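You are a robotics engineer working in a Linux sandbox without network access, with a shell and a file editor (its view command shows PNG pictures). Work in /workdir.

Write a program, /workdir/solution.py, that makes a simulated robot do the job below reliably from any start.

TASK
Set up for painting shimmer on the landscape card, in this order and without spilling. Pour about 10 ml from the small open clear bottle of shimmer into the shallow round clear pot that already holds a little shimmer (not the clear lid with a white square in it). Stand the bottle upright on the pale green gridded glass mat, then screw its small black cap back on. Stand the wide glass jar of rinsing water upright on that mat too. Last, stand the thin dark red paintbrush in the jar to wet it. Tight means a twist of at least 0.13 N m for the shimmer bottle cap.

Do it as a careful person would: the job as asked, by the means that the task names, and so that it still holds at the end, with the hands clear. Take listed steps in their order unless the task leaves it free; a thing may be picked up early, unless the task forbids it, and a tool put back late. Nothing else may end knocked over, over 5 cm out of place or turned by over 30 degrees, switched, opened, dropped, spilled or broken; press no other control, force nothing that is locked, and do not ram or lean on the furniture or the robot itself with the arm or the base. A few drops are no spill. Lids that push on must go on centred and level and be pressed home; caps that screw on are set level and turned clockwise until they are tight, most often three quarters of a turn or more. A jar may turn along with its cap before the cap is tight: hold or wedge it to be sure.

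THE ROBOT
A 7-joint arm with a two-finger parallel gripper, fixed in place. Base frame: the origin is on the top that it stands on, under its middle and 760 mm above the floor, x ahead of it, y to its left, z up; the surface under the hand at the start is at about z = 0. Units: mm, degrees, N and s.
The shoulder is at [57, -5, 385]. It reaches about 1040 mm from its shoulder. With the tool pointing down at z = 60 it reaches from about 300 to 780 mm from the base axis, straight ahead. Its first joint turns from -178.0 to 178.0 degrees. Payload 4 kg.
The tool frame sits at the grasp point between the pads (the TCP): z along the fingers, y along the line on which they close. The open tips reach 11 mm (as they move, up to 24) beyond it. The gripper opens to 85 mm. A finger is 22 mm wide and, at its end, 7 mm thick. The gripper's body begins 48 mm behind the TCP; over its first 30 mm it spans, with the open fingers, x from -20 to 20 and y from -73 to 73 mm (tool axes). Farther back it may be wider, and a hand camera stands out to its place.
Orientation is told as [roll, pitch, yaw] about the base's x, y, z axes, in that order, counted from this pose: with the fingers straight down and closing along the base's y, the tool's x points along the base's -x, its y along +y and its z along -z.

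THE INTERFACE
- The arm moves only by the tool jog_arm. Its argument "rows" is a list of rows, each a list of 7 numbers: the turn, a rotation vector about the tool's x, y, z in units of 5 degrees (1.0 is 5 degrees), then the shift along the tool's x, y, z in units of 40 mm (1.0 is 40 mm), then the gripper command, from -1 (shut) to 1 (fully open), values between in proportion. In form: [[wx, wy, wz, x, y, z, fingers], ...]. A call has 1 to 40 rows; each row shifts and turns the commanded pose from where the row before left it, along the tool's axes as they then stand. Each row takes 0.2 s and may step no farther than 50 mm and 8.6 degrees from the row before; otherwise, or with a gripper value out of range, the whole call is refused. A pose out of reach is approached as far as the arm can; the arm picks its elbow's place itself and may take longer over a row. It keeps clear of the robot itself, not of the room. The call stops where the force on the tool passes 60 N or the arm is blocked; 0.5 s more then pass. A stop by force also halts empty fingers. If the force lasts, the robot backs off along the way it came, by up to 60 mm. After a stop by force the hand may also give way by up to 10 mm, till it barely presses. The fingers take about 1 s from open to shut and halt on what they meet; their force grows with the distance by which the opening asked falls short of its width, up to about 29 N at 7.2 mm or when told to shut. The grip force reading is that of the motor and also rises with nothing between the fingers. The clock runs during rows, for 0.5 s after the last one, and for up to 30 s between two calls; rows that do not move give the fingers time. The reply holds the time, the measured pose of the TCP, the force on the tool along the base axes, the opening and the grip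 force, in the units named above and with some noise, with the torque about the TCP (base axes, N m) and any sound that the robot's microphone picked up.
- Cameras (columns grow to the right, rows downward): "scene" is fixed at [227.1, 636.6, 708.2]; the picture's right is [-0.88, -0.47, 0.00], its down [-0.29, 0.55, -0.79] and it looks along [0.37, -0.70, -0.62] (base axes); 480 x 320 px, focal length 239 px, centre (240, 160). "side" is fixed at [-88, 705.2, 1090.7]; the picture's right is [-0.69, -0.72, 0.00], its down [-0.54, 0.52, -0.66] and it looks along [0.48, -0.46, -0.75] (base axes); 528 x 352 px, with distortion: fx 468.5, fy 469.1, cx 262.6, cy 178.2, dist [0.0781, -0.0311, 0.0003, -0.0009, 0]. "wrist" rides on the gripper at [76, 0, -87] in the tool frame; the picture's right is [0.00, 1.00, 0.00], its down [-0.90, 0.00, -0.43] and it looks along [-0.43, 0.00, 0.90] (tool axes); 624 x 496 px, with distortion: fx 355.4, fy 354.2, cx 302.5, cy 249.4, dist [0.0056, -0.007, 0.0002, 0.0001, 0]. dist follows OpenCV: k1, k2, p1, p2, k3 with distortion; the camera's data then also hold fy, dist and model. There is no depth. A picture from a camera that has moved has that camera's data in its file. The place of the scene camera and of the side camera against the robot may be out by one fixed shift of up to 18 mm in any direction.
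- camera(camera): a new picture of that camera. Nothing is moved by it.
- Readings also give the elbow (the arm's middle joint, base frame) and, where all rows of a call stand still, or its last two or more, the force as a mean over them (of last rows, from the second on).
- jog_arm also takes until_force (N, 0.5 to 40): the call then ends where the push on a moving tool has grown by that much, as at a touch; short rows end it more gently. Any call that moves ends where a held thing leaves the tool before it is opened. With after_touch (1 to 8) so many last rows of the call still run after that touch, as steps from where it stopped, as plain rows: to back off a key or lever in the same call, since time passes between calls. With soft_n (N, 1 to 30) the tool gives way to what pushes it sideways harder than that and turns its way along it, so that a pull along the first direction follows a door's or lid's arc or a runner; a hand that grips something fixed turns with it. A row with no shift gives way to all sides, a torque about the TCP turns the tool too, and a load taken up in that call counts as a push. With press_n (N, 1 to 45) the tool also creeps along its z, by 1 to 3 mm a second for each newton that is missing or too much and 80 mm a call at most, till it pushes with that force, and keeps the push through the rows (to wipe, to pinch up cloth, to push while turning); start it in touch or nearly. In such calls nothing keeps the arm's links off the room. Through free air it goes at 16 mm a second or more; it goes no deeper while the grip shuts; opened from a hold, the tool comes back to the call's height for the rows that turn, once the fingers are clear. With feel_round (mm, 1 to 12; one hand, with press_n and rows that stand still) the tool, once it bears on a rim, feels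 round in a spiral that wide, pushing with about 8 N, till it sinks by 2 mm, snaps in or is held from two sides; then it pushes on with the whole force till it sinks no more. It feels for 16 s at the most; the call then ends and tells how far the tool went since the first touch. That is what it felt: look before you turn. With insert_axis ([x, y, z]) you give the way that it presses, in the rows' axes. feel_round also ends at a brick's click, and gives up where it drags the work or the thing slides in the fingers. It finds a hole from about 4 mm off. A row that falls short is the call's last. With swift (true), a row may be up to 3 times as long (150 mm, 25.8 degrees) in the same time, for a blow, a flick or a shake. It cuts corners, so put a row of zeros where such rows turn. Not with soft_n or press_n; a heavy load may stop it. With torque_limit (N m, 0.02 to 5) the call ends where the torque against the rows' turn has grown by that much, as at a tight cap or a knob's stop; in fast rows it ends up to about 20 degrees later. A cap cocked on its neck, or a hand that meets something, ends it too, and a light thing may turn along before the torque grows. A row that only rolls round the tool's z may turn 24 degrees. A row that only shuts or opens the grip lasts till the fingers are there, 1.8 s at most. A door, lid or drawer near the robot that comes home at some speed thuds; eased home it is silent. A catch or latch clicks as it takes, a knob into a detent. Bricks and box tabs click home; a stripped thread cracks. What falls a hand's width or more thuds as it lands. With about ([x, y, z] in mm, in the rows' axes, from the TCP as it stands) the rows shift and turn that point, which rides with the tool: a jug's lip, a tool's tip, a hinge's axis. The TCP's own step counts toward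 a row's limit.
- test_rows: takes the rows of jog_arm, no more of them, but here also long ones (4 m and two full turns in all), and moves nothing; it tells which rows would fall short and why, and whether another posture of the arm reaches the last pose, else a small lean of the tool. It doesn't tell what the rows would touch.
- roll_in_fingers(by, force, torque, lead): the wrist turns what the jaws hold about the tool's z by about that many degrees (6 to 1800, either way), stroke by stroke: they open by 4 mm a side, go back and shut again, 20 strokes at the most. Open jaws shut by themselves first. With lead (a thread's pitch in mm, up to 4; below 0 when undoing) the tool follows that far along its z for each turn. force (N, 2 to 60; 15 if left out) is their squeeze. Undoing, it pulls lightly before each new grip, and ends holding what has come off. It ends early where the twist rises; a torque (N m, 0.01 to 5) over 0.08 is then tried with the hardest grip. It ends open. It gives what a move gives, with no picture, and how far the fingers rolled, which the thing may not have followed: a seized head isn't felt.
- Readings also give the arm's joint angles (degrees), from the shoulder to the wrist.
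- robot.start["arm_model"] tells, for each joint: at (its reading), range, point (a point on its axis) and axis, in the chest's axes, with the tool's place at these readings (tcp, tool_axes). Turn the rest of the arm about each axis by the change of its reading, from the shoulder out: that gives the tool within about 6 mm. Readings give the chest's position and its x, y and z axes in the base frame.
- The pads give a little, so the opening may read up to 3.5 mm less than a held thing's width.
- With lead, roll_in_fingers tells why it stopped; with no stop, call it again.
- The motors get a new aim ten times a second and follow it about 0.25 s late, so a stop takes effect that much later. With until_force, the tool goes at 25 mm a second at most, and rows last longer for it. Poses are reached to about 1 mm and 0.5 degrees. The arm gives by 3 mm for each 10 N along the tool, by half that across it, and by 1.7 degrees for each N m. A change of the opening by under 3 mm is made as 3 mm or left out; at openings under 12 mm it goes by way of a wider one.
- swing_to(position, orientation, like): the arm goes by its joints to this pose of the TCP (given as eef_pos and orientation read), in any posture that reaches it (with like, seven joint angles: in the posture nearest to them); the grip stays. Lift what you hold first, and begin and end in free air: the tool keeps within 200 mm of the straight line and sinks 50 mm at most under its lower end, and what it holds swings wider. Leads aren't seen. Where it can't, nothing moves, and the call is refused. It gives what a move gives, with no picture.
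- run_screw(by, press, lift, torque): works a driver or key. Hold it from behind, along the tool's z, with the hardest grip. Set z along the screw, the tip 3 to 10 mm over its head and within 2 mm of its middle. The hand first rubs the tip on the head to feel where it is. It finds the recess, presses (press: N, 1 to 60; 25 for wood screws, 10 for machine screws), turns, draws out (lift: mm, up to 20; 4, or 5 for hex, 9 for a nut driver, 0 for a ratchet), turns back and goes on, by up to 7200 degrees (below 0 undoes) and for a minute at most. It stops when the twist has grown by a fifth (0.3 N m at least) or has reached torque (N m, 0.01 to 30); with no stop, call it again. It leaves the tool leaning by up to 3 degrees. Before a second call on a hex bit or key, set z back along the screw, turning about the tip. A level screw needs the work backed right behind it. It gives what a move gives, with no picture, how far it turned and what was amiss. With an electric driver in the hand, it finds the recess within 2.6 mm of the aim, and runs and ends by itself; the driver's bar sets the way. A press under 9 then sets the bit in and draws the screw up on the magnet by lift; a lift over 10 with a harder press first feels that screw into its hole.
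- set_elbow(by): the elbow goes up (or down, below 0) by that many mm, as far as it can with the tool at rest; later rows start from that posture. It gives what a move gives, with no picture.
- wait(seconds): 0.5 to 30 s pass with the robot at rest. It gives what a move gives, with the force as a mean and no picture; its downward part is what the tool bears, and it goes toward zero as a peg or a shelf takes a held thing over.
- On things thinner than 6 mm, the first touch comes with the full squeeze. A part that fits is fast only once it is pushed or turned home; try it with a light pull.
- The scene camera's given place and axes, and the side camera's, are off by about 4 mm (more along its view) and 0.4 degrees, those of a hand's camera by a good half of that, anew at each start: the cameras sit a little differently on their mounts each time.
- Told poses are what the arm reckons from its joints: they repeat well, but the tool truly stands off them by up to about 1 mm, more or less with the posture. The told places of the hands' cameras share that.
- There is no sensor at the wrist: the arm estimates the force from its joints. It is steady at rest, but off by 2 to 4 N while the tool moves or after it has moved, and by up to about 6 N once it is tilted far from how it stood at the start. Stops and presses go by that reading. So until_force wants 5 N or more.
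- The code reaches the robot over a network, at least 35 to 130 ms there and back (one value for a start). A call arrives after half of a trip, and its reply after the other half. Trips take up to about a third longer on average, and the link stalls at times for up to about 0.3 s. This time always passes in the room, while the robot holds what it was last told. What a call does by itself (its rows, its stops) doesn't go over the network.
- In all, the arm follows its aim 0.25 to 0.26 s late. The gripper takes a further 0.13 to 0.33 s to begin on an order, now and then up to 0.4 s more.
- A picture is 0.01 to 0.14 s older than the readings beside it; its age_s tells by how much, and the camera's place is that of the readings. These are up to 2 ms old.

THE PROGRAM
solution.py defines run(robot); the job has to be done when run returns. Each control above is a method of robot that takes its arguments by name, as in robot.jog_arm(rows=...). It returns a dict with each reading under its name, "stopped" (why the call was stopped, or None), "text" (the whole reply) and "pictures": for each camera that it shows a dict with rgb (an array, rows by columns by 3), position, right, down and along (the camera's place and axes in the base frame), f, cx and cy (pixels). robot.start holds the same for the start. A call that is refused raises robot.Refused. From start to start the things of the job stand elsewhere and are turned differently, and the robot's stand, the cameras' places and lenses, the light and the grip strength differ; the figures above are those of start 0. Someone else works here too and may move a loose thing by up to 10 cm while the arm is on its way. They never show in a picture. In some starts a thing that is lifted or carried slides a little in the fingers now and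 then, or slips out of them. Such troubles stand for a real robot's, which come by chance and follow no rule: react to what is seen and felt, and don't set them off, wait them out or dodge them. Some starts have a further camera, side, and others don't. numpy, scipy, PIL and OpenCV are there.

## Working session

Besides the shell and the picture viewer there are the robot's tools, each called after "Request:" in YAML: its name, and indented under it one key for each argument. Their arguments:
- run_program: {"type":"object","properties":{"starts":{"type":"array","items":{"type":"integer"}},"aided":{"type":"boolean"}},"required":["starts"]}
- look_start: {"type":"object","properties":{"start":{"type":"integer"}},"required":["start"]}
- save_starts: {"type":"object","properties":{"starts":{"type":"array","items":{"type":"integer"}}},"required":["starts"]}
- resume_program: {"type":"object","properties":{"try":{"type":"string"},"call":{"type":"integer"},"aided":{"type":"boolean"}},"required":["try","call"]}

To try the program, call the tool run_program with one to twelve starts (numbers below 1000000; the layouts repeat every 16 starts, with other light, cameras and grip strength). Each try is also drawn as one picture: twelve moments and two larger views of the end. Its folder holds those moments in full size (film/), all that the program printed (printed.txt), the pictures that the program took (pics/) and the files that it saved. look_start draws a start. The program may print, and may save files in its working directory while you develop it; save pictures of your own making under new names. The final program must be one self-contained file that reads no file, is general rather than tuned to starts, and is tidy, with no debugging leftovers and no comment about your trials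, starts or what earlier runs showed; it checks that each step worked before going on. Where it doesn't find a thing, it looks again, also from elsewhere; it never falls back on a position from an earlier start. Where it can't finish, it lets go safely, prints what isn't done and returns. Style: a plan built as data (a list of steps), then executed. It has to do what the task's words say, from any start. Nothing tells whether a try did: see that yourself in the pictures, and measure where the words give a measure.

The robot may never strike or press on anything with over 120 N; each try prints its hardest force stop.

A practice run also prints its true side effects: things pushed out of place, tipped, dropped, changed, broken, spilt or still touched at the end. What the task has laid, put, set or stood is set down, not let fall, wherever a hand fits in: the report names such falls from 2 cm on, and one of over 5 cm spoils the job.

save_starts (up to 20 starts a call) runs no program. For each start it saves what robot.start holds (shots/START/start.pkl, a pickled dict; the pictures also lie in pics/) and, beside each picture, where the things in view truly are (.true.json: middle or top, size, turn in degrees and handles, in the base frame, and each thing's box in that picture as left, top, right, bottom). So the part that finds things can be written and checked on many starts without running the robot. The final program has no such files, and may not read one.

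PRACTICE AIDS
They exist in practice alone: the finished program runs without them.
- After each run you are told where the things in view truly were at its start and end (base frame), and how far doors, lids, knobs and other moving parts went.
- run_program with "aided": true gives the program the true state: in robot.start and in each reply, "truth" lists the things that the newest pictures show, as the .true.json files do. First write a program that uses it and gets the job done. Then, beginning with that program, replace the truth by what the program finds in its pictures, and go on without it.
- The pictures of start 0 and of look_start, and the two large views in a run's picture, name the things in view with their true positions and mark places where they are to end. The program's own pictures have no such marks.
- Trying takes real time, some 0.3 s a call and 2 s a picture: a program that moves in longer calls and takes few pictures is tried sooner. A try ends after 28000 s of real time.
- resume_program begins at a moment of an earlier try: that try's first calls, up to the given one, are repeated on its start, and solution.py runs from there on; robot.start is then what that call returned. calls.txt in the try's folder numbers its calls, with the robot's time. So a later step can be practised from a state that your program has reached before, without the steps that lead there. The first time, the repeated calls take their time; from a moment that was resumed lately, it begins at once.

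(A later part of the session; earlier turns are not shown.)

Request:
run_program:
  starts: [0,1,2,3,4,5,6,7,10,11,12,14]
  aided: true

```text
start 0: the program ran to its end; ended at 406 s after 156 calls; force stops 0; side effects: none; picture: runs/025_start0/film.png
truly, at the start (base frame, mm): shimmer bottle middle [727.0, 102.0, 37.0], turned 4.0 degrees; clear shimmer pot middle [464.0, 205.0, 15.0], turned 30.0 degrees; glass craft mat middle [370.0, 111.0, 3.0], turned -45.0 degrees; rinsing jar middle [632.0, 446.0, 37.0], turned -133.0 degrees; fine red paintbrush middle [279.0, 144.0, 7.0], turned 4.0 degrees; cloud stencil pack middle [527.0, -72.0, 4.0], turned -36.0 degrees; clear pot lid middle [649.0, 37.0, 5.0], turned -179.0 degrees; small glaze swatch middle [650.0, 34.0, 3.0], turned -16.0 degrees; red rubber stamp strip middle [545.0, -82.0, 2.0], turned -54.0 degrees; landscape card middle [415.0, 78.0, 7.0], turned -91.0 degrees; white mixing cup middle [559.0, 255.0, 20.0], turned -45.0 degrees
truly, at the end (base frame, mm): shimmer bottle middle [387.0, 245.0, 42.0], turned -117.0 degrees; clear shimmer pot middle [464.0, 205.0, 15.0], turned 30.0 degrees; glass craft mat middle [370.0, 111.0, 3.0], turned -45.0 degrees; rinsing jar middle [632.0, 446.0, 37.0], turned -133.0 degrees; fine red paintbrush middle [279.0, 144.0, 7.0], turned 4.0 degrees; brush pot middle [498.0, 513.0, 48.0], turned -45.0 degrees; white mixing cup middle [559.0, 255.0, 20.0], turned -45.0 degrees; with love foam sticker middle [647.0, 336.0, 1.0], turned -42.0 degrees; shimmer bottle cap middle [387.0, 245.0, 75.0], turned 147.0 degrees; get well foam sticker middle [668.0, 357.0, 1.0], turned -42.0 degrees; sticker backing sheet middle [668.0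, 357.0, 0.0], turned -42.0 degrees; yellow paintbrush middle [382.0, 481.0, 8.0], turned -45.0 degrees; white brush tray middle [371.0, 470.0, 7.0], turned -45.0 degrees; blue paintbrush middle [355.0, 455.0, 9.0], turned -45.0 degrees; good luck foam sticker middle [689.0, 379.0, 1.0], turned -42.0 degrees; peach pastel lid middle [289.0, 407.0, 12.0], turned 58.0 degrees
survey #22 58s; pour #82 202s; stand_bottle #82 0s; seat_cap #110 54s; screw_cap #150 75s; FAILED stand the jar on the mat #156 Trouble('there is no safe grip on the rinsing jar')

start 1: the program ran to its end; ended at 357 s after 151 calls; force stops 0; side effects: none; picture: runs/025_start1/film.png
truly, at the start (base frame, mm): shimmer bottle middle [549.0, 626.0, 37.0], turned -102.0 degrees; clear shimmer pot middle [468.0, 452.0, 15.0], turned 110.0 degrees; glass craft mat middle [333.0, 390.0, 3.0], turned 0.0 degrees; rinsing jar middle [285.0, 735.0, 37.0], turned 109.0 degrees; fine red paintbrush middle [211.0, 419.0, 7.0], turned 65.0 degrees; shimmer bottle cap middle [450.0, 130.0, 7.0], turned 0.0 degrees; landscape card middle [388.0, 398.0, 7.0], turned -46.0 degrees; red rubber stamp strip middle [594.0, 377.0, 2.0], turned -9.0 degrees; cloud stencil pack middle [574.0, 372.0, 4.0], turned 9.0 degrees
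truly, at the end (base frame, mm): shimmer bottle middle [543.0, 615.0, 37.0], turned -113.0 degrees; clear shimmer pot middle [468.0, 452.0, 15.0], turned 110.0 degrees; glass craft mat middle [333.0, 390.0, 3.0], turned 0.0 degrees; rinsing jar middle [285.0, 735.0, 37.0], turned 109.0 degrees; fine red paintbrush middle [211.0, 419.0, 7.0], turned 65.0 degrees; clear pot lid middle [583.0, 535.0, 5.0], turned -134.0 degrees; small glaze swatch middle [586.0, 534.0, 3.0], turned 28.0 degrees; bead jar lid middle [570.0, 775.0, 44.0], turned 0.0 degrees; white mixing cup middle [365.0, 625.0, 20.0], turned 0.0 degrees; cloud stencil pack middle [574.0, 372.0, 4.0], turned 9.0 degrees; bead jar middle [570.0, 775.0, 23.0], turned 0.0 degrees; small bead dish middle [480.0, 765.0, 12.0], turned 0.0 degrees; red rubber stamp strip middle [594.0, 377.0, 2.0], turned -9.0 degrees; landscape card middle [388.0, 398.0, 7.0], turned -46.0 degrees; with love foam sticker middle [370.0, 745.0, 1.0], turned 3.0 degrees; get well foam sticker middle [370.0, 775.0, 1.0], turned 3.0 degrees
survey #22 61s; Setback: the shimmer pot is no longer in its place.; Setback: the shimmer pot is no longer in its place.; Setback: the shimmer pot is no longer in its place.; Setback: the shimmer pot is no longer in its place.; Setback: the shimmer pot is no longer in its place.; FAILED pour about 10 ml of shimmer into the pot #151 Trouble('it did not work in 5 attempts')

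start 2: the program ran to its end; ended at 532 s after 257 calls; force stops 0; side effects: none; picture: runs/025_start2/film.png
truly, at the start (base frame, mm): shimmer bottle middle [594.0, 583.0, 37.0], turned 79.0 degrees; clear shimmer pot middle [299.0, 437.0, 15.0], turned 49.0 degrees; glass craft mat middle [383.0, 290.0, 3.0], turned 0.0 degrees; rinsing jar middle [307.0, 658.0, 37.0], turned 72.0 degrees; fine red paintbrush middle [318.0, 165.0, 7.0], turned 170.0 degrees; shimmer bottle cap middle [500.0, 30.0, 7.0], turned 0.0 degrees; red rubber stamp strip middle [644.0, 277.0, 2.0], turned -9.0 degrees; cloud stencil pack middle [624.0, 272.0, 4.0], turned 9.0 degrees; landscape card middle [438.0, 298.0, 7.0], turned -46.0 degrees
truly, at the end (base frame, mm): shimmer bottle middle [340.0, 358.0, 42.0], turned -57.0 degrees; clear shimmer pot middle [299.0, 437.0, 15.0], turned 49.0 degrees; glass craft mat middle [383.0, 290.0, 3.0], turned 0.0 degrees; rinsing jar middle [493.0, 406.0, 42.0], turned 72.0 degrees; fine red paintbrush middle [500.0, 430.0, 78.0], turned -107.0 degrees; shimmer bottle cap middle [340.0, 358.0, 75.0], turned -48.0 degrees; landscape card middle [438.0, 298.0, 7.0], turned -46.0 degrees; white mixing cup middle [415.0, 525.0, 20.0], turned 0.0 degrees; cloud stencil pack middle [624.0, 272.0, 4.0], turned 9.0 degrees; clear pot lid middle [633.0, 435.0, 5.0], turned -134.0 degrees; small glaze swatch middle [636.0, 434.0, 3.0], turned 28.0 degrees; red rubber stamp strip middle [644.0, 277.0, 2.0], turned -9.0 degrees; ochre pastel lid middle [123.0, 351.0, 12.0], turned 86.0 degrees; ochre pastel pan middle [123.0, 351.0, 7.0], turned 86.0 degrees; with love foam sticker middle [420.0, 645.0, 1.0], turned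 3.0 degrees; peach pastel lid middle [117.0, 442.0, 12.0], turned 103.0 degrees
survey #24 61s; pour #56 148s; stand_bottle #56 0s; Setback: the cap did not go over the neck.; seat_cap #172 178s; screw_cap #210 62s; stand_jar #232 107s; wet_brush #257 35s

start 3: the program ran to its end; ended at 551 s after 306 calls; force stops 0; side effects: none; picture: runs/025_start3/film.png
truly, at the start (base frame, mm): shimmer bottle middle [489.0, 568.0, 37.0], turned 20.0 degrees; clear shimmer pot middle [508.0, 458.0, 15.0], turned 103.0 degrees; glass craft mat middle [383.0, 340.0, 3.0], turned 0.0 degrees; rinsing jar middle [306.0, 740.0, 37.0], turned 71.0 degrees; fine red paintbrush middle [292.0, 410.0, 7.0], turned -85.0 degrees; sealed leaf stamp pack middle [160.0, 758.0, 390.0], turned 0.0 degrees; ochre pastel lid middle [123.0, 401.0, 12.0], turned 86.0 degrees; peach pastel lid middle [117.0, 492.0, 12.0], turned 103.0 degrees; ochre pastel pan middle [123.0, 401.0, 7.0], turned 86.0 degrees; peach pastel pan middle [117.0, 492.0, 7.0], turned 103.0 degrees; blue paintbrush middle [130.0, 573.0, 9.0], turned 0.0 degrees; white brush tray middle [130.0, 595.0, 7.0], turned 0.0 degrees; yellow paintbrush middle [130.0, 610.0, 8.0], turned 0.0 degrees; empty cellophane sleeve middle [51.0, 292.0, 1.0], its own corners [[26.0, 219.0, 0.0], [108.0, 239.0, 1.0], [76.0, 365.0, 2.0], [-6.0, 345.0, 2.0]], 100% lying open
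truly, at the end (base frame, mm): shimmer bottle middle [419.0, 472.0, 42.0], turned -142.0 degrees; clear shimmer pot middle [508.0, 458.0, 15.0], turned 103.0 degrees; glass craft mat middle [383.0, 340.0, 3.0], turned 0.0 degrees; rinsing jar middle [306.0, 740.0, 37.0], turned 71.0 degrees; fine red paintbrush middle [292.0, 410.0, 7.0], turned -85.0 degrees; white mixing cup middle [415.0, 575.0, 20.0], turned 0.0 degrees; with love foam sticker middle [420.0, 695.0, 1.0], turned 3.0 degrees; get well foam sticker middle [420.0, 725.0, 1.0], turned 3.0 degrees; sticker backing sheet middle [420.0, 725.0, 0.0], turned 3.0 degrees; shimmer bottle cap middle [419.0, 472.0, 75.0], turned -105.0 degrees; good luck foam sticker middle [420.0, 755.0, 1.0], turned 3.0 degrees; small bead dish middle [530.0, 715.0, 12.0], turned 0.0 degrees; brush pot middle [190.0, 715.0, 48.0], turned 0.0 degrees; bead jar lid middle [620.0, 725.0, 44.0], turned 0.0 degrees; bead jar middle [620.0, 725.0, 23.0], turned 0.0 degrees; white brush tray middle [130.0, 595.0, 7.0], turned 0.0 degrees
survey #24 62s; pour #54 163s; stand_bottle #54 0s; Setback: the cap did not go over the neck.; Setback: the cap did not go over the neck.; seat_cap #264 313s; screw_cap #302 65s; FAILED stand the jar on the mat #306 Trouble('there is no safe grip on the rinsing jar')

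start 4: the program ran to its end; ended at 495 s after 196 calls; force stops 0; side effects: none; picture: runs/025_start4/film.png
truly, at the start (base frame, mm): shimmer bottle middle [578.0, 170.0, 37.0], turned 7.0 degrees; clear shimmer pot middle [379.0, 509.0, 15.0], turned -153.0 degrees; glass craft mat middle [290.0, 467.0, 3.0], turned -90.0 degrees; rinsing jar middle [574.0, 527.0, 37.0], turned -142.0 degrees; fine red paintbrush middle [317.0, 598.0, 7.0], turned 176.0 degrees; purple heat tool plug middle [738.0, 65.0, 110.0], turned -90.0 degrees; clamp lamp plug middle [738.0, -50.0, 110.0], turned -90.0 degrees; bead jar lid middle [675.0, 230.0, 44.0], turned -90.0 degrees; purple heat tool cord middle [491.0, -127.0, 6.0]; bead jar middle [675.0, 230.0, 23.0], turned -90.0 degrees; small glaze swatch middle [434.0, 214.0, 3.0], turned -62.0 degrees; clear pot lid middle [435.0, 217.0, 5.0], turned 136.0 degrees; clamp lamp cord middle [687.0, -131.0, 14.0]; purple heat tool middle [352.0, -150.0, 28.0], turned 180.0 degrees
truly, at the end (base frame, mm): shimmer bottle middle [428.0, 435.0, 42.0], turned -165.0 degrees; clear shimmer pot middle [379.0, 509.0, 15.0], turned -153.0 degrees; glass craft mat middle [290.0, 467.0, 3.0], turned -90.0 degrees; rinsing jar middle [222.0, 493.0, 42.0], turned -142.0 degrees; fine red paintbrush middle [242.0, 509.0, 78.0], turned -139.0 degrees; landscape card middle [298.0, 412.0, 7.0], turned -136.0 degrees; cloud stencil pack middle [272.0, 226.0, 4.0], turned -81.0 degrees; red rubber stamp strip middle [277.0, 206.0, 2.0], turned -99.0 degrees; shimmer bottle cap middle [428.0, 435.0, 75.0], turned 68.0 degrees; navy card middle [190.0, 30.0, 0.0], turned -4.0 degrees; clear pot lid middle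 [435.0, 217.0, 5.0], turned 136.0 degrees; small glaze swatch middle [434.0, 214.0, 3.0], turned -62.0 degrees
survey #24 72s; pour #60 174s; stand_bottle #60 0s; seat_cap #91 50s; screw_cap #131 70s; stand_jar #153 156s; Setback: the arm did not get through (out of reach).; Setback: the arm did not get through (out of reach).; Setback: the arm did not get through (out of reach).; Setback: the arm did not get through (out of reach).; Setback: the arm did not get through (out of reach).; FAILED stand the brush in the jar #196 Trouble('it did not work in 5 attempts')

start 5: the program ran to its end; ended at 457 s after 175 calls; force stops 0; side effects: none; picture: runs/025_start5/film.png
truly, at the start (base frame, mm): shimmer bottle middle [619.0, 683.0, 37.0], turned -116.0 degrees; clear shimmer pot middle [190.0, 441.0, 15.0], turned -158.0 degrees; glass craft mat middle [283.0, 390.0, 3.0], turned 0.0 degrees; rinsing jar middle [209.0, 777.0, 37.0], turned -61.0 degrees; fine red paintbrush middle [235.0, 261.0, 7.0], turned -147.0 degrees; sealed leaf stamp pack middle [60.0, 808.0, 390.0], turned 0.0 degrees; ochre pastel lid middle [23.0, 451.0, 12.0], turned 86.0 degrees; ochre pastel pan middle [23.0, 451.0, 7.0], turned 86.0 degrees; peach pastel lid middle [17.0, 542.0, 12.0], turned 103.0 degrees; peach pastel pan middle [17.0, 542.0, 7.0], turned 103.0 degrees; empty cellophane sleeve middle [-49.0, 342.0, 1.0], its own corners [[-74.0, 269.0, 0.0], [8.0, 289.0, 1.0], [-24.0, 415.0, 2.0], [-106.0, 395.0, 2.0]], 100% lying open; blue paintbrush middle [30.0, 623.0, 9.0], turned 0.0 degrees; white brush tray middle [30.0, 645.0, 7.0], turned 0.0 degrees; yellow paintbrush middle [30.0, 660.0, 8.0], turned 0.0 degrees; blank card middle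 [-175.0, 490.0, 0.0], turned 88.0 degrees; black ink pad lid middle [-150.0, 635.0, 14.0], turned 3.0 degrees
truly, at the end (base frame, mm): shimmer bottle middle [254.0, 500.0, 42.0], turned 133.0 degrees; clear shimmer pot middle [190.0, 441.0, 15.0], turned -158.0 degrees; glass craft mat middle [283.0, 390.0, 3.0], turned 0.0 degrees; rinsing jar middle [417.0, 450.0, 42.0], turned -101.0 degrees; fine red paintbrush middle [440.0, 461.0, 78.0], turned -159.0 degrees; shimmer bottle cap middle [254.0, 500.0, 75.0], turned -165.0 degrees; landscape card middle [338.0, 398.0, 7.0], turned -46.0 degrees; cloud stencil pack middle [524.0, 372.0, 4.0], turned 9.0 degrees; red rubber stamp strip middle [544.0, 377.0, 2.0], turned -9.0 degrees; clear pot lid middle [533.0, 535.0, 5.0], turned -134.0 degrees; small glaze swatch middle [536.0, 534.0, 3.0], turned 28.0 degrees; white mixing cup middle [315.0, 625.0, 20.0], turned 0.0 degrees; ochre pastel lid middle [23.0, 451.0, 12.0], turned 86.0 degrees; ochre pastel pan middle [23.0, 451.0, 7.0], turned 86.0 degrees; navy card middle [720.0, 290.0, 0.0], turned 86.0 degrees
Setback: the arm did not get through (stopped in row 2: the arm was blocked (arm near the robot's body); the c; survey #32 79s; pour #69 158s; stand_bottle #69 0s; seat_cap #88 36s; screw_cap #126 71s; stand_jar #148 85s; wet_brush #175 44s; Setback: the arm did not get through (stopped in row 2: the arm was blocked (arm near the robot's body); the c

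start 6: the program ran to its end; ended at 577 s after 269 calls; force stops 0; side effects: none; picture: runs/025_start6/film.png
truly, at the start (base frame, mm): shimmer bottle middle [501.0, 650.0, 37.0], turned -39.0 degrees; clear shimmer pot middle [125.0, 370.0, 15.0], turned 118.0 degrees; glass craft mat middle [233.0, 340.0, 3.0], turned 0.0 degrees; rinsing jar middle [151.0, 718.0, 37.0], turned 82.0 degrees; fine red paintbrush middle [277.0, 243.0, 7.0], turned -22.0 degrees; shimmer bottle cap middle [350.0, 80.0, 7.0], turned 0.0 degrees
truly, at the end (base frame, mm): shimmer bottle middle [192.0, 429.0, 42.0], turned -18.0 degrees; clear shimmer pot middle [125.0, 370.0, 15.0], turned 118.0 degrees; glass craft mat middle [233.0, 340.0, 3.0], turned 0.0 degrees; rinsing jar middle [103.0, 472.0, 42.0], turned 122.0 degrees; fine red paintbrush middle [78.0, 475.0, 78.0], turned -6.0 degrees; shimmer bottle cap middle [192.0, 429.0, 75.0], turned -123.0 degrees; ochre pastel lid middle [-27.0, 401.0, 12.0], turned 86.0 degrees; ochre pastel pan middle [-27.0, 401.0, 7.0], turned 86.0 degrees; peach pastel lid middle [-33.0, 492.0, 12.0], turned 103.0 degrees; peach pastel pan middle [-33.0, 492.0, 7.0], turned 103.0 degrees; blue paintbrush middle [-20.0, 573.0, 9.0], turned 0.0 degrees; empty cellophane sleeve middle [-99.0, 292.0, 1.0], its own corners [[-124.0, 219.0, 0.0], [-42.0, 239.0, 1.0], [-74.0, 365.0, 2.0], [-156.0, 345.0, 2.0]], 100% lying open; white brush tray middle [-20.0, 595.0, 7.0], turned 0.0 degrees; yellow paintbrush middle [-20.0, 610.0, 8.0], turned 0.0 degrees; blank card middle [-225.0, 440.0, 0.0], turned 88.0 degrees; landscape card middle [288.0, 348.0, 7.0], turned -46.0 degrees
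survey #28 80s; pour #60 150s; stand_bottle #60 0s; Setback: the cap did not go over the neck.; seat_cap #182 195s; screw_cap #222 69s; stand_jar #242 35s; wet_brush #269 37s

start 7: the program ran to its end; ended at 487 s after 203 calls; force stops 0; side effects: none; picture: runs/025_start7/film.png
truly, at the start (base frame, mm): shimmer bottle middle [298.0, 684.0, 37.0], turned 168.0 degrees; clear shimmer pot middle [520.0, 266.0, 15.0], turned -47.0 degrees; glass craft mat middle [383.0, 390.0, 3.0], turned 0.0 degrees; rinsing jar middle [293.0, 769.0, 37.0], turned -80.0 degrees; fine red paintbrush middle [310.0, 337.0, 7.0], turned -83.0 degrees; ochre pastel lid middle [123.0, 451.0, 12.0], turned 86.0 degrees; ochre pastel pan middle [123.0, 451.0, 7.0], turned 86.0 degrees; landscape card middle [438.0, 398.0, 7.0], turned -46.0 degrees; peach pastel lid middle [117.0, 542.0, 12.0], turned 103.0 degrees; empty cellophane sleeve middle [51.0, 342.0, 1.0], its own corners [[26.0, 269.0, 0.0], [108.0, 289.0, 1.0], [76.0, 415.0, 2.0], [-6.0, 395.0, 2.0]], 100% lying open; peach pastel pan middle [117.0, 542.0, 7.0], turned 103.0 degrees
truly, at the end (base frame, mm): shimmer bottle middle [346.0, 465.0, 42.0], turned -126.0 degrees; clear shimmer pot middle [520.0, 266.0, 15.0], turned -47.0 degrees; glass craft mat middle [383.0, 390.0, 3.0], turned 0.0 degrees; rinsing jar middle [493.0, 507.0, 42.0], turned -80.0 degrees; fine red paintbrush middle [486.0, 531.0, 78.0], turned -71.0 degrees; shimmer bottle cap middle [346.0, 465.0, 75.0], turned -162.0 degrees; landscape card middle [438.0, 398.0, 7.0], turned -46.0 degrees; white mixing cup middle [415.0, 625.0, 20.0], turned 0.0 degrees; cloud stencil pack middle [624.0, 372.0, 4.0],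 turned 9.0 degrees; red rubber stamp strip middle [644.0, 377.0, 2.0], turned -9.0 degrees; clear pot lid middle [633.0, 535.0, 5.0], turned -134.0 degrees; small glaze swatch middle [636.0, 534.0, 3.0], turned 28.0 degrees; ochre pastel lid middle [123.0, 451.0, 12.0], turned 86.0 degrees; ochre pastel pan middle [123.0, 451.0, 7.0], turned 86.0 degrees; with love foam sticker middle [420.0, 745.0, 1.0], turned 3.0 degrees; peach pastel lid middle [117.0, 542.0, 12.0], turned 103.0 degrees
survey #22 67s; pour #78 232s; stand_bottle #78 0s; seat_cap #120 60s; screw_cap #158 65s; stand_jar #178 83s; wet_brush #203 37s

start 10: the program ran to its end; ended at 631 s after 300 calls; force stops 0; side effects: none; picture: runs/025_start10/film.png
truly, at the start (base frame, mm): shimmer bottle middle [678.0, 511.0, 37.0], turned 167.0 degrees; clear shimmer pot middle [432.0, 184.0, 15.0], turned 109.0 degrees; glass craft mat middle [333.0, 290.0, 3.0], turned 0.0 degrees; rinsing jar middle [270.0, 643.0, 37.0], turned -34.0 degrees; fine red paintbrush middle [290.0, 159.0, 7.0], turned 18.0 degrees; shimmer bottle cap middle [450.0, 30.0, 7.0], turned 0.0 degrees; red rubber stamp strip middle [594.0, 277.0, 2.0], turned -9.0 degrees; cloud stencil pack middle [574.0, 272.0, 4.0], turned 9.0 degrees; navy card middle [770.0, 190.0, 0.0], turned 86.0 degrees
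truly, at the end (base frame, mm): shimmer bottle middle [459.0, 370.0, 42.0], turned -75.0 degrees; clear shimmer pot middle [432.0, 184.0, 15.0], turned 109.0 degrees; glass craft mat middle [333.0, 290.0, 3.0], turned 0.0 degrees; rinsing jar middle [267.0, 408.0, 42.0], turned 7.0 degrees; fine red paintbrush middle [243.0, 417.0, 78.0], turned -26.0 degrees; shimmer bottle cap middle [459.0, 370.0, 75.0], turned -109.0 degrees; landscape card middle [388.0, 298.0, 7.0], turned -46.0 degrees; ochre pastel lid middle [73.0, 351.0, 12.0], turned 86.0 degrees; ochre pastel pan middle [73.0, 351.0, 7.0], turned 86.0 degrees; peach pastel lid middle [67.0, 442.0, 12.0], turned 103.0 degrees; peach pastel pan middle [67.0, 442.0, 7.0], turned 103.0 degrees; white mixing cup middle [365.0, 525.0, 20.0], turned 0.0 degrees; empty cellophane sleeve middle [1.0, 242.0, 1.0], its own corners [[-24.0, 169.0, 0.0], [58.0, 189.0, 1.0], [26.0, 315.0, 2.0], [-56.0, 295.0, 2.0]], 100% lying open; blue paintbrush middle [80.0, 523.0, 9.0], turned 0.0 degrees; white brush tray middle [80.0, 545.0, 7.0], turned 0.0 degrees; yellow paintbrush middle [80.0, 560.0, 8.0], turned 0.0 degrees
truly, parts that move: heat tool switch slides from 0 (shut) to 12 (open) mm: 0 at the start, 0 to 0 on the way, 0 at the end
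survey #24 69s; pour #57 160s; stand_bottle #57 0s; Setback: the cap did not go over the neck.; seat_cap #209 237s; screw_cap #247 64s; stand_jar #273 41s; wet_brush #300 37s

start 11: the program ran to its end; ended at 456 s after 190 calls; force stops 0; side effects: none; picture: runs/025_start11/film.png
truly, at the start (base frame, mm): shimmer bottle middle [475.0, 560.0, 37.0], turned 8.0 degrees; clear shimmer pot middle [143.0, 409.0, 15.0], turned 157.0 degrees; glass craft mat middle [283.0, 290.0, 3.0], turned 0.0 degrees; rinsing jar middle [214.0, 607.0, 37.0], turned -158.0 degrees; fine red paintbrush middle [226.0, 191.0, 7.0], turned 148.0 degrees; landscape card middle [338.0, 298.0, 7.0], turned -46.0 degrees; white mixing cup middle [315.0, 525.0, 20.0], turned 0.0 degrees; ochre pastel lid middle [23.0, 351.0, 12.0], turned 86.0 degrees; ochre pastel pan middle [23.0, 351.0, 7.0], turned 86.0 degrees; peach pastel lid middle [17.0, 442.0, 12.0], turned 103.0 degrees; sealed leaf stamp pack middle [60.0, 708.0, 390.0], turned 0.0 degrees; peach pastel pan middle [17.0, 442.0, 7.0], turned 103.0 degrees; blue paintbrush middle [30.0, 523.0, 9.0], turned 0.0 degrees; white brush tray middle [30.0, 545.0, 7.0], turned 0.0 degrees; yellow paintbrush middle [30.0, 560.0, 8.0], turned 0.0 degrees; brush pot middle [90.0, 665.0, 48.0], turned 0.0 degrees
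truly, at the end (base frame, mm): shimmer bottle middle [221.0, 379.0, 42.0], turned -105.0 degrees; clear shimmer pot middle [143.0, 409.0, 15.0], turned 157.0 degrees; glass craft mat middle [283.0, 290.0, 3.0], turned 0.0 degrees; rinsing jar middle [393.0, 407.0, 42.0], turned 163.0 degrees; fine red paintbrush middle [416.0, 416.0, 78.0], turned -159.0 degrees; shimmer bottle cap middle [221.0, 379.0, 75.0], turned 71.0 degrees; landscape card middle [338.0, 298.0, 7.0], turned -46.0 degrees; cloud stencil pack middle [524.0, 272.0, 4.0], turned 9.0 degrees; red rubber stamp strip middle [544.0, 277.0, 2.0], turned -9.0 degrees; white mixing cup middle [315.0, 525.0, 20.0], turned 0.0 degrees; clear pot lid middle [533.0, 435.0, 5.0], turned -134.0 degrees; small glaze swatch middle [536.0, 434.0, 3.0], turned 28.0 degrees; with love foam sticker middle [320.0, 645.0, 1.0], turned 3.0 degrees; ochre pastel lid middle [23.0, 351.0, 12.0], turned 86.0 degrees; ochre pastel pan middle [23.0, 351.0, 7.0], turned 86.0 degrees; small bead dish middle [430.0, 665.0, 12.0], turned 0.0 degrees
survey #24 66s; Setback: the arm did not get through (out of reach).; pour #81 199s; stand_bottle #81 0s; seat_cap #100 37s; screw_cap #140 71s; stand_jar #160 33s; wet_brush #188 51s

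start 12: the program ran to its end; ended at 493 s after 227 calls; force stops 0; side effects: none; picture: runs/025_start12/film.png
truly, at the start (base frame, mm): shimmer bottle middle [429.0, 623.0, 37.0], turned 34.0 degrees; clear shimmer pot middle [466.0, 473.0, 15.0], turned 53.0 degrees; glass craft mat middle [333.0, 390.0, 3.0], turned 0.0 degrees; rinsing jar middle [261.0, 733.0, 37.0], turned 116.0 degrees; fine red paintbrush middle [384.0, 230.0, 7.0], turned 10.0 degrees; landscape card middle [388.0, 398.0, 7.0], turned -46.0 degrees; white mixing cup middle [365.0, 625.0, 20.0], turned 0.0 degrees; cloud stencil pack middle [574.0, 372.0, 4.0], turned 9.0 degrees; ochre pastel lid middle [73.0, 451.0, 12.0], turned 86.0 degrees; red rubber stamp strip middle [594.0, 377.0, 2.0], turned -9.0 degrees; ochre pastel pan middle [73.0, 451.0, 7.0], turned 86.0 degrees; clear pot lid middle [583.0, 535.0, 5.0], turned -134.0 degrees; small glaze swatch middle [586.0, 534.0, 3.0], turned 28.0 degrees; shimmer bottle cap middle [450.0, 130.0, 7.0], turned 0.0 degrees; peach pastel lid middle [67.0, 542.0, 12.0], turned 103.0 degrees
truly, at the end (base frame, mm): shimmer bottle middle [358.0, 519.0, 42.0], turned -164.0 degrees; clear shimmer pot middle [466.0, 473.0, 15.0], turned 53.0 degrees; glass craft mat middle [333.0, 390.0, 3.0], turned 0.0 degrees; rinsing jar middle [219.0, 498.0, 42.0], turned 116.0 degrees; fine red paintbrush middle [195.0, 504.0, 78.0], turned -15.0 degrees; ochre pastel lid middle [73.0, 451.0, 12.0], turned 86.0 degrees; ochre pastel pan middle [73.0, 451.0, 7.0], turned 86.0 degrees; peach pastel lid middle [67.0, 542.0, 12.0], turned 103.0 degrees; peach pastel pan middle [67.0, 542.0, 7.0], turned 103.0 degrees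; shimmer bottle cap middle [358.0, 519.0, 75.0], turned -166.0 degrees; blue paintbrush middle [80.0, 623.0, 9.0], turned 0.0 degrees; empty cellophane sleeve middle [1.0, 342.0, 1.0], its own corners [[-24.0, 269.0, 0.0], [58.0, 289.0, 1.0], [26.0, 415.0, 2.0], [-56.0, 395.0, 2.0]], 100% lying open; white brush tray middle [80.0, 645.0, 7.0], turned 0.0 degrees; yellow paintbrush middle [80.0, 660.0, 8.0], turned 0.0 degrees; landscape card middle [388.0, 398.0, 7.0], turned -46.0 degrees; blank card middle [-125.0, 490.0, 0.0], turned 88.0 degrees
survey #22 56s; pour #76 199s; stand_bottle #76 0s; seat_cap #140 98s; screw_cap #178 64s; stand_jar #200 38s; wet_brush #227 42s

start 14: the program ran to its end; ended at 543 s after 260 calls; force stops 0; side effects: none; picture: runs/025_start14/film.png
truly, at the start (base frame, mm): shimmer bottle middle [734.0, 473.0, 37.0], turned 56.0 degrees; clear shimmer pot middle [524.0, 395.0, 15.0], turned 10.0 degrees; glass craft mat middle [383.0, 290.0, 3.0], turned 0.0 degrees; rinsing jar middle [296.0, 540.0, 37.0], turned 88.0 degrees; fine red paintbrush middle [294.0, 207.0, 7.0], turned -105.0 degrees; shimmer bottle cap middle [500.0, 30.0, 7.0], turned 0.0 degrees; red rubber stamp strip middle [644.0, 277.0, 2.0], turned -9.0 degrees; cloud stencil pack middle [624.0, 272.0, 4.0], turned 9.0 degrees; landscape card middle [438.0, 298.0, 7.0], turned -46.0 degrees; navy card middle [820.0, 190.0, 0.0], turned 86.0 degrees
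truly, at the end (base frame, mm): shimmer bottle middle [440.0, 422.0, 42.0], turned -137.0 degrees; clear shimmer pot middle [524.0, 395.0, 15.0], turned 10.0 degrees; glass craft mat middle [383.0, 290.0, 3.0], turned 0.0 degrees; rinsing jar middle [297.0, 406.0, 42.0], turned 88.0 degrees; fine red paintbrush middle [286.0, 430.0, 78.0], turned -60.0 degrees; peach pastel lid middle [117.0, 442.0, 12.0], turned 103.0 degrees; peach pastel pan middle [117.0, 442.0, 7.0], turned 103.0 degrees; ochre pastel lid middle [123.0, 351.0, 12.0], turned 86.0 degrees; blue paintbrush middle [130.0, 523.0, 9.0], turned 0.0 degrees; ochre pastel pan middle [123.0, 351.0, 7.0], turned 86.0 degrees; white brush tray middle [130.0, 545.0, 7.0], turned 0.0 degrees; yellow paintbrush middle [130.0, 560.0, 8.0], turned 0.0 degrees; black ink pad lid middle [-50.0, 535.0, 14.0], turned 3.0 degrees; empty cellophane sleeve middle [51.0, 242.0, 1.0], its own corners [[26.0, 169.0, 0.0], [108.0, 189.0, 1.0], [76.0, 315.0, 2.0], [-6.0, 295.0, 2.0]], 100% lying open; brush pot middle [190.0, 665.0, 48.0], turned 0.0 degrees; blue ink pad lid middle [-50.0, 615.0, 14.0], turned -2.0 degrees
survey #22 57s; pour #54 275s; stand_bottle #54 0s; Setback: the cap did not go over the neck.; seat_cap #171 170s; screw_cap #209 60s; stand_jar #231 29s; wet_brush #260 37s
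```

```bash
cd /workdir; for k in 0 1 2 3 4 5 6 7 10 11 12 14; do echo "== $k: $(grep -E 'NOTE (level|tilt|tight|cap top)' runs/025_start$k/log.txt | sed 's/  NOTE //' | tr '\n' ';')"; done; for k in 0 2 3 4 5 6 7 10 11 12 14; do echo "== $k: $(grep -E 'YAW' runs/025_start$k/log.txt | sed 's/  YAW //' | tr '\n' ';')"; done
```

```text
== 0: level 34.13 poured 0.0;tilt 85.52 85.2;level 26.02 poured 7.54;tilt 86.3 86.2;level 24.56 poured 8.89;cap top 101.6 12.3;tight True [ 0.94 -0.13] 9.7;
== 1: level 45.02 poured 0.0;level 44.96 poured 0.05;level 44.96 poured 0.05;level 45.04 poured -0.02;level 44.98 poured 0.04;level 45.01 poured 0.0;
== 2: level 38.34 poured 0.0;tilt 83.18 83.3;level 26.4 poured 11.09;cap top 101.5 12.4;tight True [0.52 0.17] 12.9;
== 3: level 39.09 poured 0.0;tilt 82.76 82.7;level 29.93 poured 8.51;cap top 101.5 12.4;tight True [0.8  0.01] 11.5;
== 4: level 45.18 poured 0.0;tilt 79.31 79.4;level 34.53 poured 9.9;cap top 101.9 12.5;tight False [0.38 0.49] 10.1;tight True [0.3  0.05] 10.1;
== 5: level 45.76 poured 0.0;tilt 78.95 78.9;level 34.49 poured 10.48;cap top 101.4 11.5;tight True [ 0.62 -0.06] 9.1;
== 6: level 38.58 poured 0.0;tilt 83.05 83.1;level 28.5 poured 9.37;cap top 101.6 12.2;tight True [ 0.39 -0.05] 12.9;
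== 7: level 34.59 poured 0.0;tilt 85.26 85.4;level 28.8 poured 5.38;tilt 86.75 86.7;level 20.89 poured 12.73;cap top 101.4 12.5;tight True [0.61 0.25] 11.3;
== 10: level 38.94 poured 0.0;tilt 82.84 82.9;level 26.82 poured 11.27;cap top 99.9 11.6;tight True [ 0.87 -0.08] 10.4;
== 11: level 36.01 poured 0.0;level 35.8 poured 0.2;tilt 84.47 84.7;level 24.49 poured 10.71;cap top 101.4 11.6;tight True [0.58 0.03] 12.8;
== 12: level 34.84 poured 0.0;tilt 85.12 85.1;level 26.04 poured 8.18;tilt 85.66 85.8;level 24.87 poured 9.27;cap top 101.4 12.5;tight True [ 0.74 -0.2 ] 10.0;
== 14: level 38.55 poured 0.0;tilt 83.06 82.9;level 29.64 poured 8.28;cap top 101.5 11.5;tight True [0.58 0.23] 13.0;
== 0: 52.0 97.0;47.0 32.0;-77.0 97.0;-116.0 97.0;
== 2: 113.0 352.0;107.0 285.0;-16.0 352.0;-56.0 352.0;
== 3: 24.0 323.0;20.0 259.0;-103.0 323.0;-141.0 324.0;
== 4: 37.0 127.0;33.0 62.0;-92.0 127.0;-126.0 127.0;-164.0 127.0;
== 5: -62.0 298.0;-66.0 235.0;169.0 298.0;134.0 298.0;
== 6: 105.0 105.0;105.0 359.0;22.0 105.0;-17.0 106.0;
== 7: 36.0 36.0;32.0 332.0;-92.0 37.0;-125.0 37.0;
== 10: 94.0 34.0;89.0 329.0;-35.0 34.0;-74.0 34.0;
== 11: 64.0 184.0;60.0 120.0;-65.0 184.0;-105.0 184.0;
== 12: -1.0 3.0;-5.0 299.0;-126.0 3.0;-163.0 3.0;
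== 14: 31.0 30.0;28.0 327.0;-97.0 31.0;-136.0 32.0;
```

```bash
cd /workdir; for k in 0 1 2 3 4 5 6 7 10 11 12 14; do echo "== $k: $(grep -E 'SPOT' runs/025_start$k/log.txt | sed 's/  SPOT //; s/\[ */[/g; s/  */ /g' | tail -n +6 | tr '\n' ';')"; done | cut -c1-1100
```

```text
== 0: bottle 30 ok [1.02] [0.4 -0.4];pot 30 ok [0.97, 0.12] [-0.1 0.4];bottle 8 ok [1.05] [0.4 -0.4];pot 6 ok [0.66] [1.4 -0.1];bottle 30 ok [0.83] [-0.2 -0.1];bottle 8 ok [0.97] [-1. -0.1];pot 6 ok [0.59] [-0.6 2.1];bottle 30 ok [0.83] [-0.4 0.4];cap 30 ok [1.0] [-0.1 0.1];cap 8 ok [1.05] [-0.1 -0.9];bottle 6 ok [0.85] [-0.4 1.4];bottle 30 ok [0.9] [-0.1 0.2];jar 30 ok [0.47, 0.15] [0.4 0.1];
== 1: bottle 30 ok [1.06] [-0.3 -0.1];pot 30 ok [0.9] [-0.3 0.1];bottle 8 ok [1.09] [0.5 0.1];pot 6 MISS [0.19] [-0.3 0.1];pot 130.0 MISS [0.25, 0.1] [-0.3 0.1];bottle 30 ok [1.04] [0.1 -0.2];pot 30 ok [0.9] [-0.1 0.1];bottle 8 ok [1.1] [0.6 0.3];pot 6 MISS [0.21] [-0.1 0.1];pot 130.0 MISS [0.27, 0.23] [-0.1 0.1];bottle 30 ok [1.04] [0. -0.1];pot 30 ok [0.93] [-0.1 0.1];bottle 8 ok [1.1] [0.5 -0.1];pot 6 MISS [0.19] [-0.1 0.1];pot 130.0 MISS [0.24, 0.14] [-0.1 0.1];bottle 30 ok [1.05] [0.3 -0.5];pot 30 ok [0.89] [-0.3 0.1];bottle 8 ok [1.11] [0.8 -0.5];pot 6 MISS [0.18] [-0.3 0.1];pot 130.0 MISS [0.24, 0.22] [-0.3 0.1];bottle 30 ok [1.05] [-0.6 0.3];pot 30 ok [0.91] [-0.3 0.1];bottle 8 ok [1.12] [0.1 0.8];pot 6 MISS [0.17] [-0.3 0.1];pot 130.0 MISS [0.21, 0.15] [-0.3 0.1];bottle 30 ok [1.04] [-0.2 0.4];
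== 2: bottle 30 ok [1.04] [0. 1.1];pot 30 ok [1.01, 0.19] [0.2 0.9];bottle 8 ok [1.13] [-0.2 0.9];pot 6 ok [0.77] [-1. -0.4];bottle 30 ok [0.98] [-0.2 0.2];cap 30 ok [0.99] [0.5 -0.6];cap 8 ok [0.97] [0.2 0.4];bottle 6 ok [0.81] [-0.7 -0.8];bottle 30 ok [0.79] [-0.7 0.7];cap 30 ok [0.99] [-0.2 1. ];cap 8 ok [0.99] [0.3 0.7];bottle 6 ok [0.82] [0. 0.4];bottle 30 ok [0.97] [0.2 0.4];jar 30 ok [0.57, 0.08] [-1.5 0.9];jar 8 ok [1.08] [-1.2 0.6];jar 30 ok [0.86, 0.24] [-0.3 1.4];paintbrush 30 ok [-0.8 0.6];paintbrush 8 ok [-1.8 0.8];jar 6 ok [1.01] [-1.3 -0.4];jar 30 ok [0.9, 0.18] [-0. 2.];
== 3: bottle 30 ok [1.05] [0.2 0.2];pot 30 ok [0.92, 0.19] [0. 0.5];bottle 8 ok [1.15] [-0.2 1. ];pot 6 ok [0.8] [0.5 0.8];bottle 30 ok [0.9, 0.38] [0.1 -0.4];cap 30 ok [1.01] [0. 0.8];cap 8 ok [1.01] [-0.2 0.8];bottle 6 ok [0.84] [-0.4 -0.1];bottle 30 ok [0.87] [-0.2 0.3];cap 30 ok [1.01] [-0.3 0.5];cap 8 ok [1.0] [0.2 0.5];bottle 6 ok [0.78] [-0.9 0. ];bottle 30 ok [0.89, 0.2] [0.5 -0.4];cap 30 ok [1.02] [0.3 1.1];cap 8 ok [1.01] [0.3 0.8];bottle 6 ok [0.78] [-0. 0.6];bottle 30 ok [0.86, 0.19] [0.4 0.1];jar 30 ok [0.48, 0.16] [-0.5 1.8];
== 4: bottle 30 ok [1.08] [0.6 -0.5];pot 30 ok [0.89, 0.12] [0.4 0.7];bottle 8 ok [1.11] [0.6 0.2];pot 6 ok [0.71] [-0.6 -0. ];bottle 30 ok [0.83] [-0.3 0.8];cap 30 ok [0.98] [-0.4 0.5];cap 8 ok [0.91] [-0.1 0.5];bottle 6 ok [0.73] [-0.6 1.8];bottle 30 ok [0.85] [1.1 1.2];jar 30 ok [0.75, 0.12] [1.9 0.7];jar 8 ok [1.06] [0.6 -0. ];jar 30 ok [0.73, 0.23] [0.5 2.3];paintbrush 30 ok [0.6 0.7];paintbrush 8 ok [-1.4 1.1];jar 6 ok [1.0] [-0.7 -0.7];
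== 5: bottle 30 ok [1.09] [0.9 0.6];pot 30 ok [0.91, 0.19] [-0.6 0.4];bottle 8 ok [1.13] [0.9 0.9];pot 6 ok [0.65] [0.1 -0.1];bottle 30 ok [0.9] [0.5 0.5];cap 30 ok [0.97] [0.6 -0.1];cap 8 ok [0.95] [0.4 0.1];bottle 6 ok [0.94] [0.5 -0.5];bottle 30 ok [0.74] [0.3 -0.1];jar 30 ok [0.55, 0.07] [0.4 1.4];jar 8 ok [0.85] [0.4 0.9];jar 30 ok [0.74, 0.23] [0.3 1.2];paintbrush 30 ok [-0.7 0.5];paintbrush 8 ok [-0.3 -0.1];jar 6 ok [0.79] [-0.5 -0. ];jar 30 ok [0.76, 0.25] [1.4 1.1];
== 6: bottle 30 ok [1.03] [0.6 0.2];pot 30 ok [0.92, 0.39] [-0.1 0.2];bottle 8 ok [1.09] [-0.1 -0.2];pot 6 ok [0.57] [0.7 0. ];bottle 30 ok [0.97] [0.3 -0.5];cap 30 ok [1.03] [0.4 -0.2];cap 8 ok [1.02] [-0.1 -0.2];bottle 6 ok [0.81] [-2.2 -3. ];bottle 30 ok [0.98] [0.3 0. ];cap 30 ok [1.03] [-0.4 0.3];cap 8 ok [1.02] [-0.4 -0.5];bottle 6 ok [0.73] [-0.9 -0.5];bottle 30 ok [0.94] [-0.2 -0.8];jar 30 ok [0.62, 0.1] [-0.6 0.8];jar 8 ok [0.92] [-0.3 0.5];jar 30 ok [0.7, 0.29] [0.9 0.9];paintbrush 30 ok [0.7 -0.6];paintbrush 8 ok [0.8 -0.7];jar 6 ok [0.99] [1.7 0.2];jar 30 ok [0.77, 0.17] [0.3 0.8];
== 7: bottle 30 ok [1.11] [0. 0.];pot 30 ok [0.85] [-1. -0.8];bottle 8 ok [1.16] [-0.5 -0.2];pot 6 ok [0.83] [-0.2 -0.2];bottle 30 ok [0.84] [0. 0.1];bottle 8 ok [0.97] [0. -0.6];pot 6 ok [0.59] [-0.9 0.8];bottle 30 ok [0.96] [-0. 0.4];cap 30 ok [1.03] [-0.2 0. ];cap 8 ok [0.98] [0.2 -0.2];bottle 6 ok [0.92] [-0.5 -0.4];bottle 30 ok [0.83] [-0.2 -0.6];jar 30 ok [0.55, 0.09] [0.2 0.8];jar 8 ok [1.09] [0.5 -0.2];jar 30 ok [0.84, 0.25] [1.9 1.4];paintbrush 30 ok [0.2 -0.6];paintbrush 8 ok [0.1 -0.8];jar 6 ok [0.92] [0.1 -0.3];jar 30 ok [0.81, 0.23] [1.5 0.5];
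== 10: bottle 30 ok [0.99] [0. -1.6];pot 30 ok [0.76, 0.18] [-1.2 0.6];bottle 8 ok [1.04] [1. -2.6];pot 6 ok [0.36] [-3.5 -1.1];bottle 30 ok [1.0] [-0.3 -1.5];cap 30 ok [1.02] [-1.5 1.4];cap 8 ok [1.02] [0.5 -0.1];bottle 6 ok [0.86] [0.2 -0.5];bottle 30 ok [0.85] [1.7 0.3];cap 30 ok [1.02] [-0.1 2. ];cap 8 ok [0.95] [1.4 0.5];bottle 6 ok [0.87] [0.2 0. ];bottle 30 ok [0.92] [1.2 -0.2];jar 30 ok [0.68, 0.12] [0.8 0.9];jar 8 ok [1.06] [1. -1.4];jar 30 ok [0.72, 0.22] [0.4 1. ];paintbrush 30 ok [0.8 -0.4];paintbrush 8 ok [-0.6 0.7];jar 6 ok [0.97] [-1.1 -0.5];jar 30 ok [0.55, 0.21] [0.2 1.5];
== 11: bottle 30 ok [1.02] [0.4 -0.4];pot 30 ok [0.97, 0.17] [-0.1 0.1];bottle 8 ok [1.13] [0.4 -1.1];bottle 30 ok [0.75] [-0. 0.7];bottle 8 ok [0.82] [0.2 0.2];pot 6 ok [0.77] [-0.1 0.4];bottle 30 ok [0.74] [0.2 0.1];cap 30 ok [0.98] [-0.6 0.4];cap 8 ok [0.97] [-0.6 0.1];bottle 6 ok [0.73] [0.5 -0.1];bottle 30 ok [0.82] [0.1 -0.4];jar 30 ok [0.9, 0.14] [-0.9 0.4];jar 8 ok [1.05] [0.1 -0.4];jar 30 ok [0.9, 0.18] [0.4 1.1];paintbrush 30 ok [-0.3 0.1];paintbrush 8 ok [-1.4 0.4];jar 6 ok [0.99] [-1.1 -0.1];jar 30 ok [0.8, 0.22] [-0.3 0.5];
== 12: bottle 30 ok [0.9] [0.4 0.6];pot 30 ok [0.9, 0.06] [0.6 0.6];bottle 8 ok [1.16] [-0.1 0.4];pot 6 ok [0.7] [-0.1 -0.1];bottle 30 ok [0.82, 0.21] [0.5 0.5];bottle 8 ok [0.87] [0.7 0.7];pot 6 ok [0.34] [1.3 1.8];bottle 30 ok [0.78, 0.12] [-0.1 0.6];cap 30 ok [1.0] [-0.1 0.9];cap 8 ok [0.92] [0.1 0.9];bottle 6 ok [0.94] [-1.3 0.3];bottle 30 ok [0.76, 0.19] [-0.8 0.2];jar 30 ok [0.74, 0.09] [-0.1 1.1];jar 8 ok [1.09] [0.1 0.4];jar 30 ok [0.83, 0.24] [0.5 2.6];paintbrush 30 ok [0.2 1.2];paintbrush 8 ok [1.6 0.6];jar 6 ok [1.0] [0.3 -0.2];jar 30 ok [0.74, 0.24] [0.2 2.5];
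== 14: bottle 30 ok [1.0] [0.4 0.1];pot 30 ok [0.96, 0.14] [-0.4 0.6];bottle 8 ok [0.97] [1.1 0.4];pot 6 ok [0.42] [-0.6 -0.1];bottle 30 ok [0.88] [-0.1 0.7];cap 30 ok [1.01] [0.1 0.6];cap 8 ok [0.91] [-0.1 0.1];bottle 6 ok [0.96] [-1.1 0.4];bottle 30 ok [0.95] [-0.3 0. ];cap 30 ok [0.99] [0.1 0.8];cap 8 ok [0.92] [0.1 1. ];bottle 6 ok [0.96] [-1.1 0. ];bottle 30 ok [0.89, 0.22] [0.1 -0.1];jar 30 ok [0.62, 0.08] [-0.6 0.9];jar 8 ok [1.04] [-0.6 0.1];jar 30 ok [0.81, 0.29] [-0.1 1.3];paintbrush 30 ok [-0.4 -0.6];paintbrush 8 ok [-0.4 -0.6];jar 6 ok [1.05] [-0.1 -0.7];jar 30 ok [0.8, 0.18] [-0.1 1.3];
```

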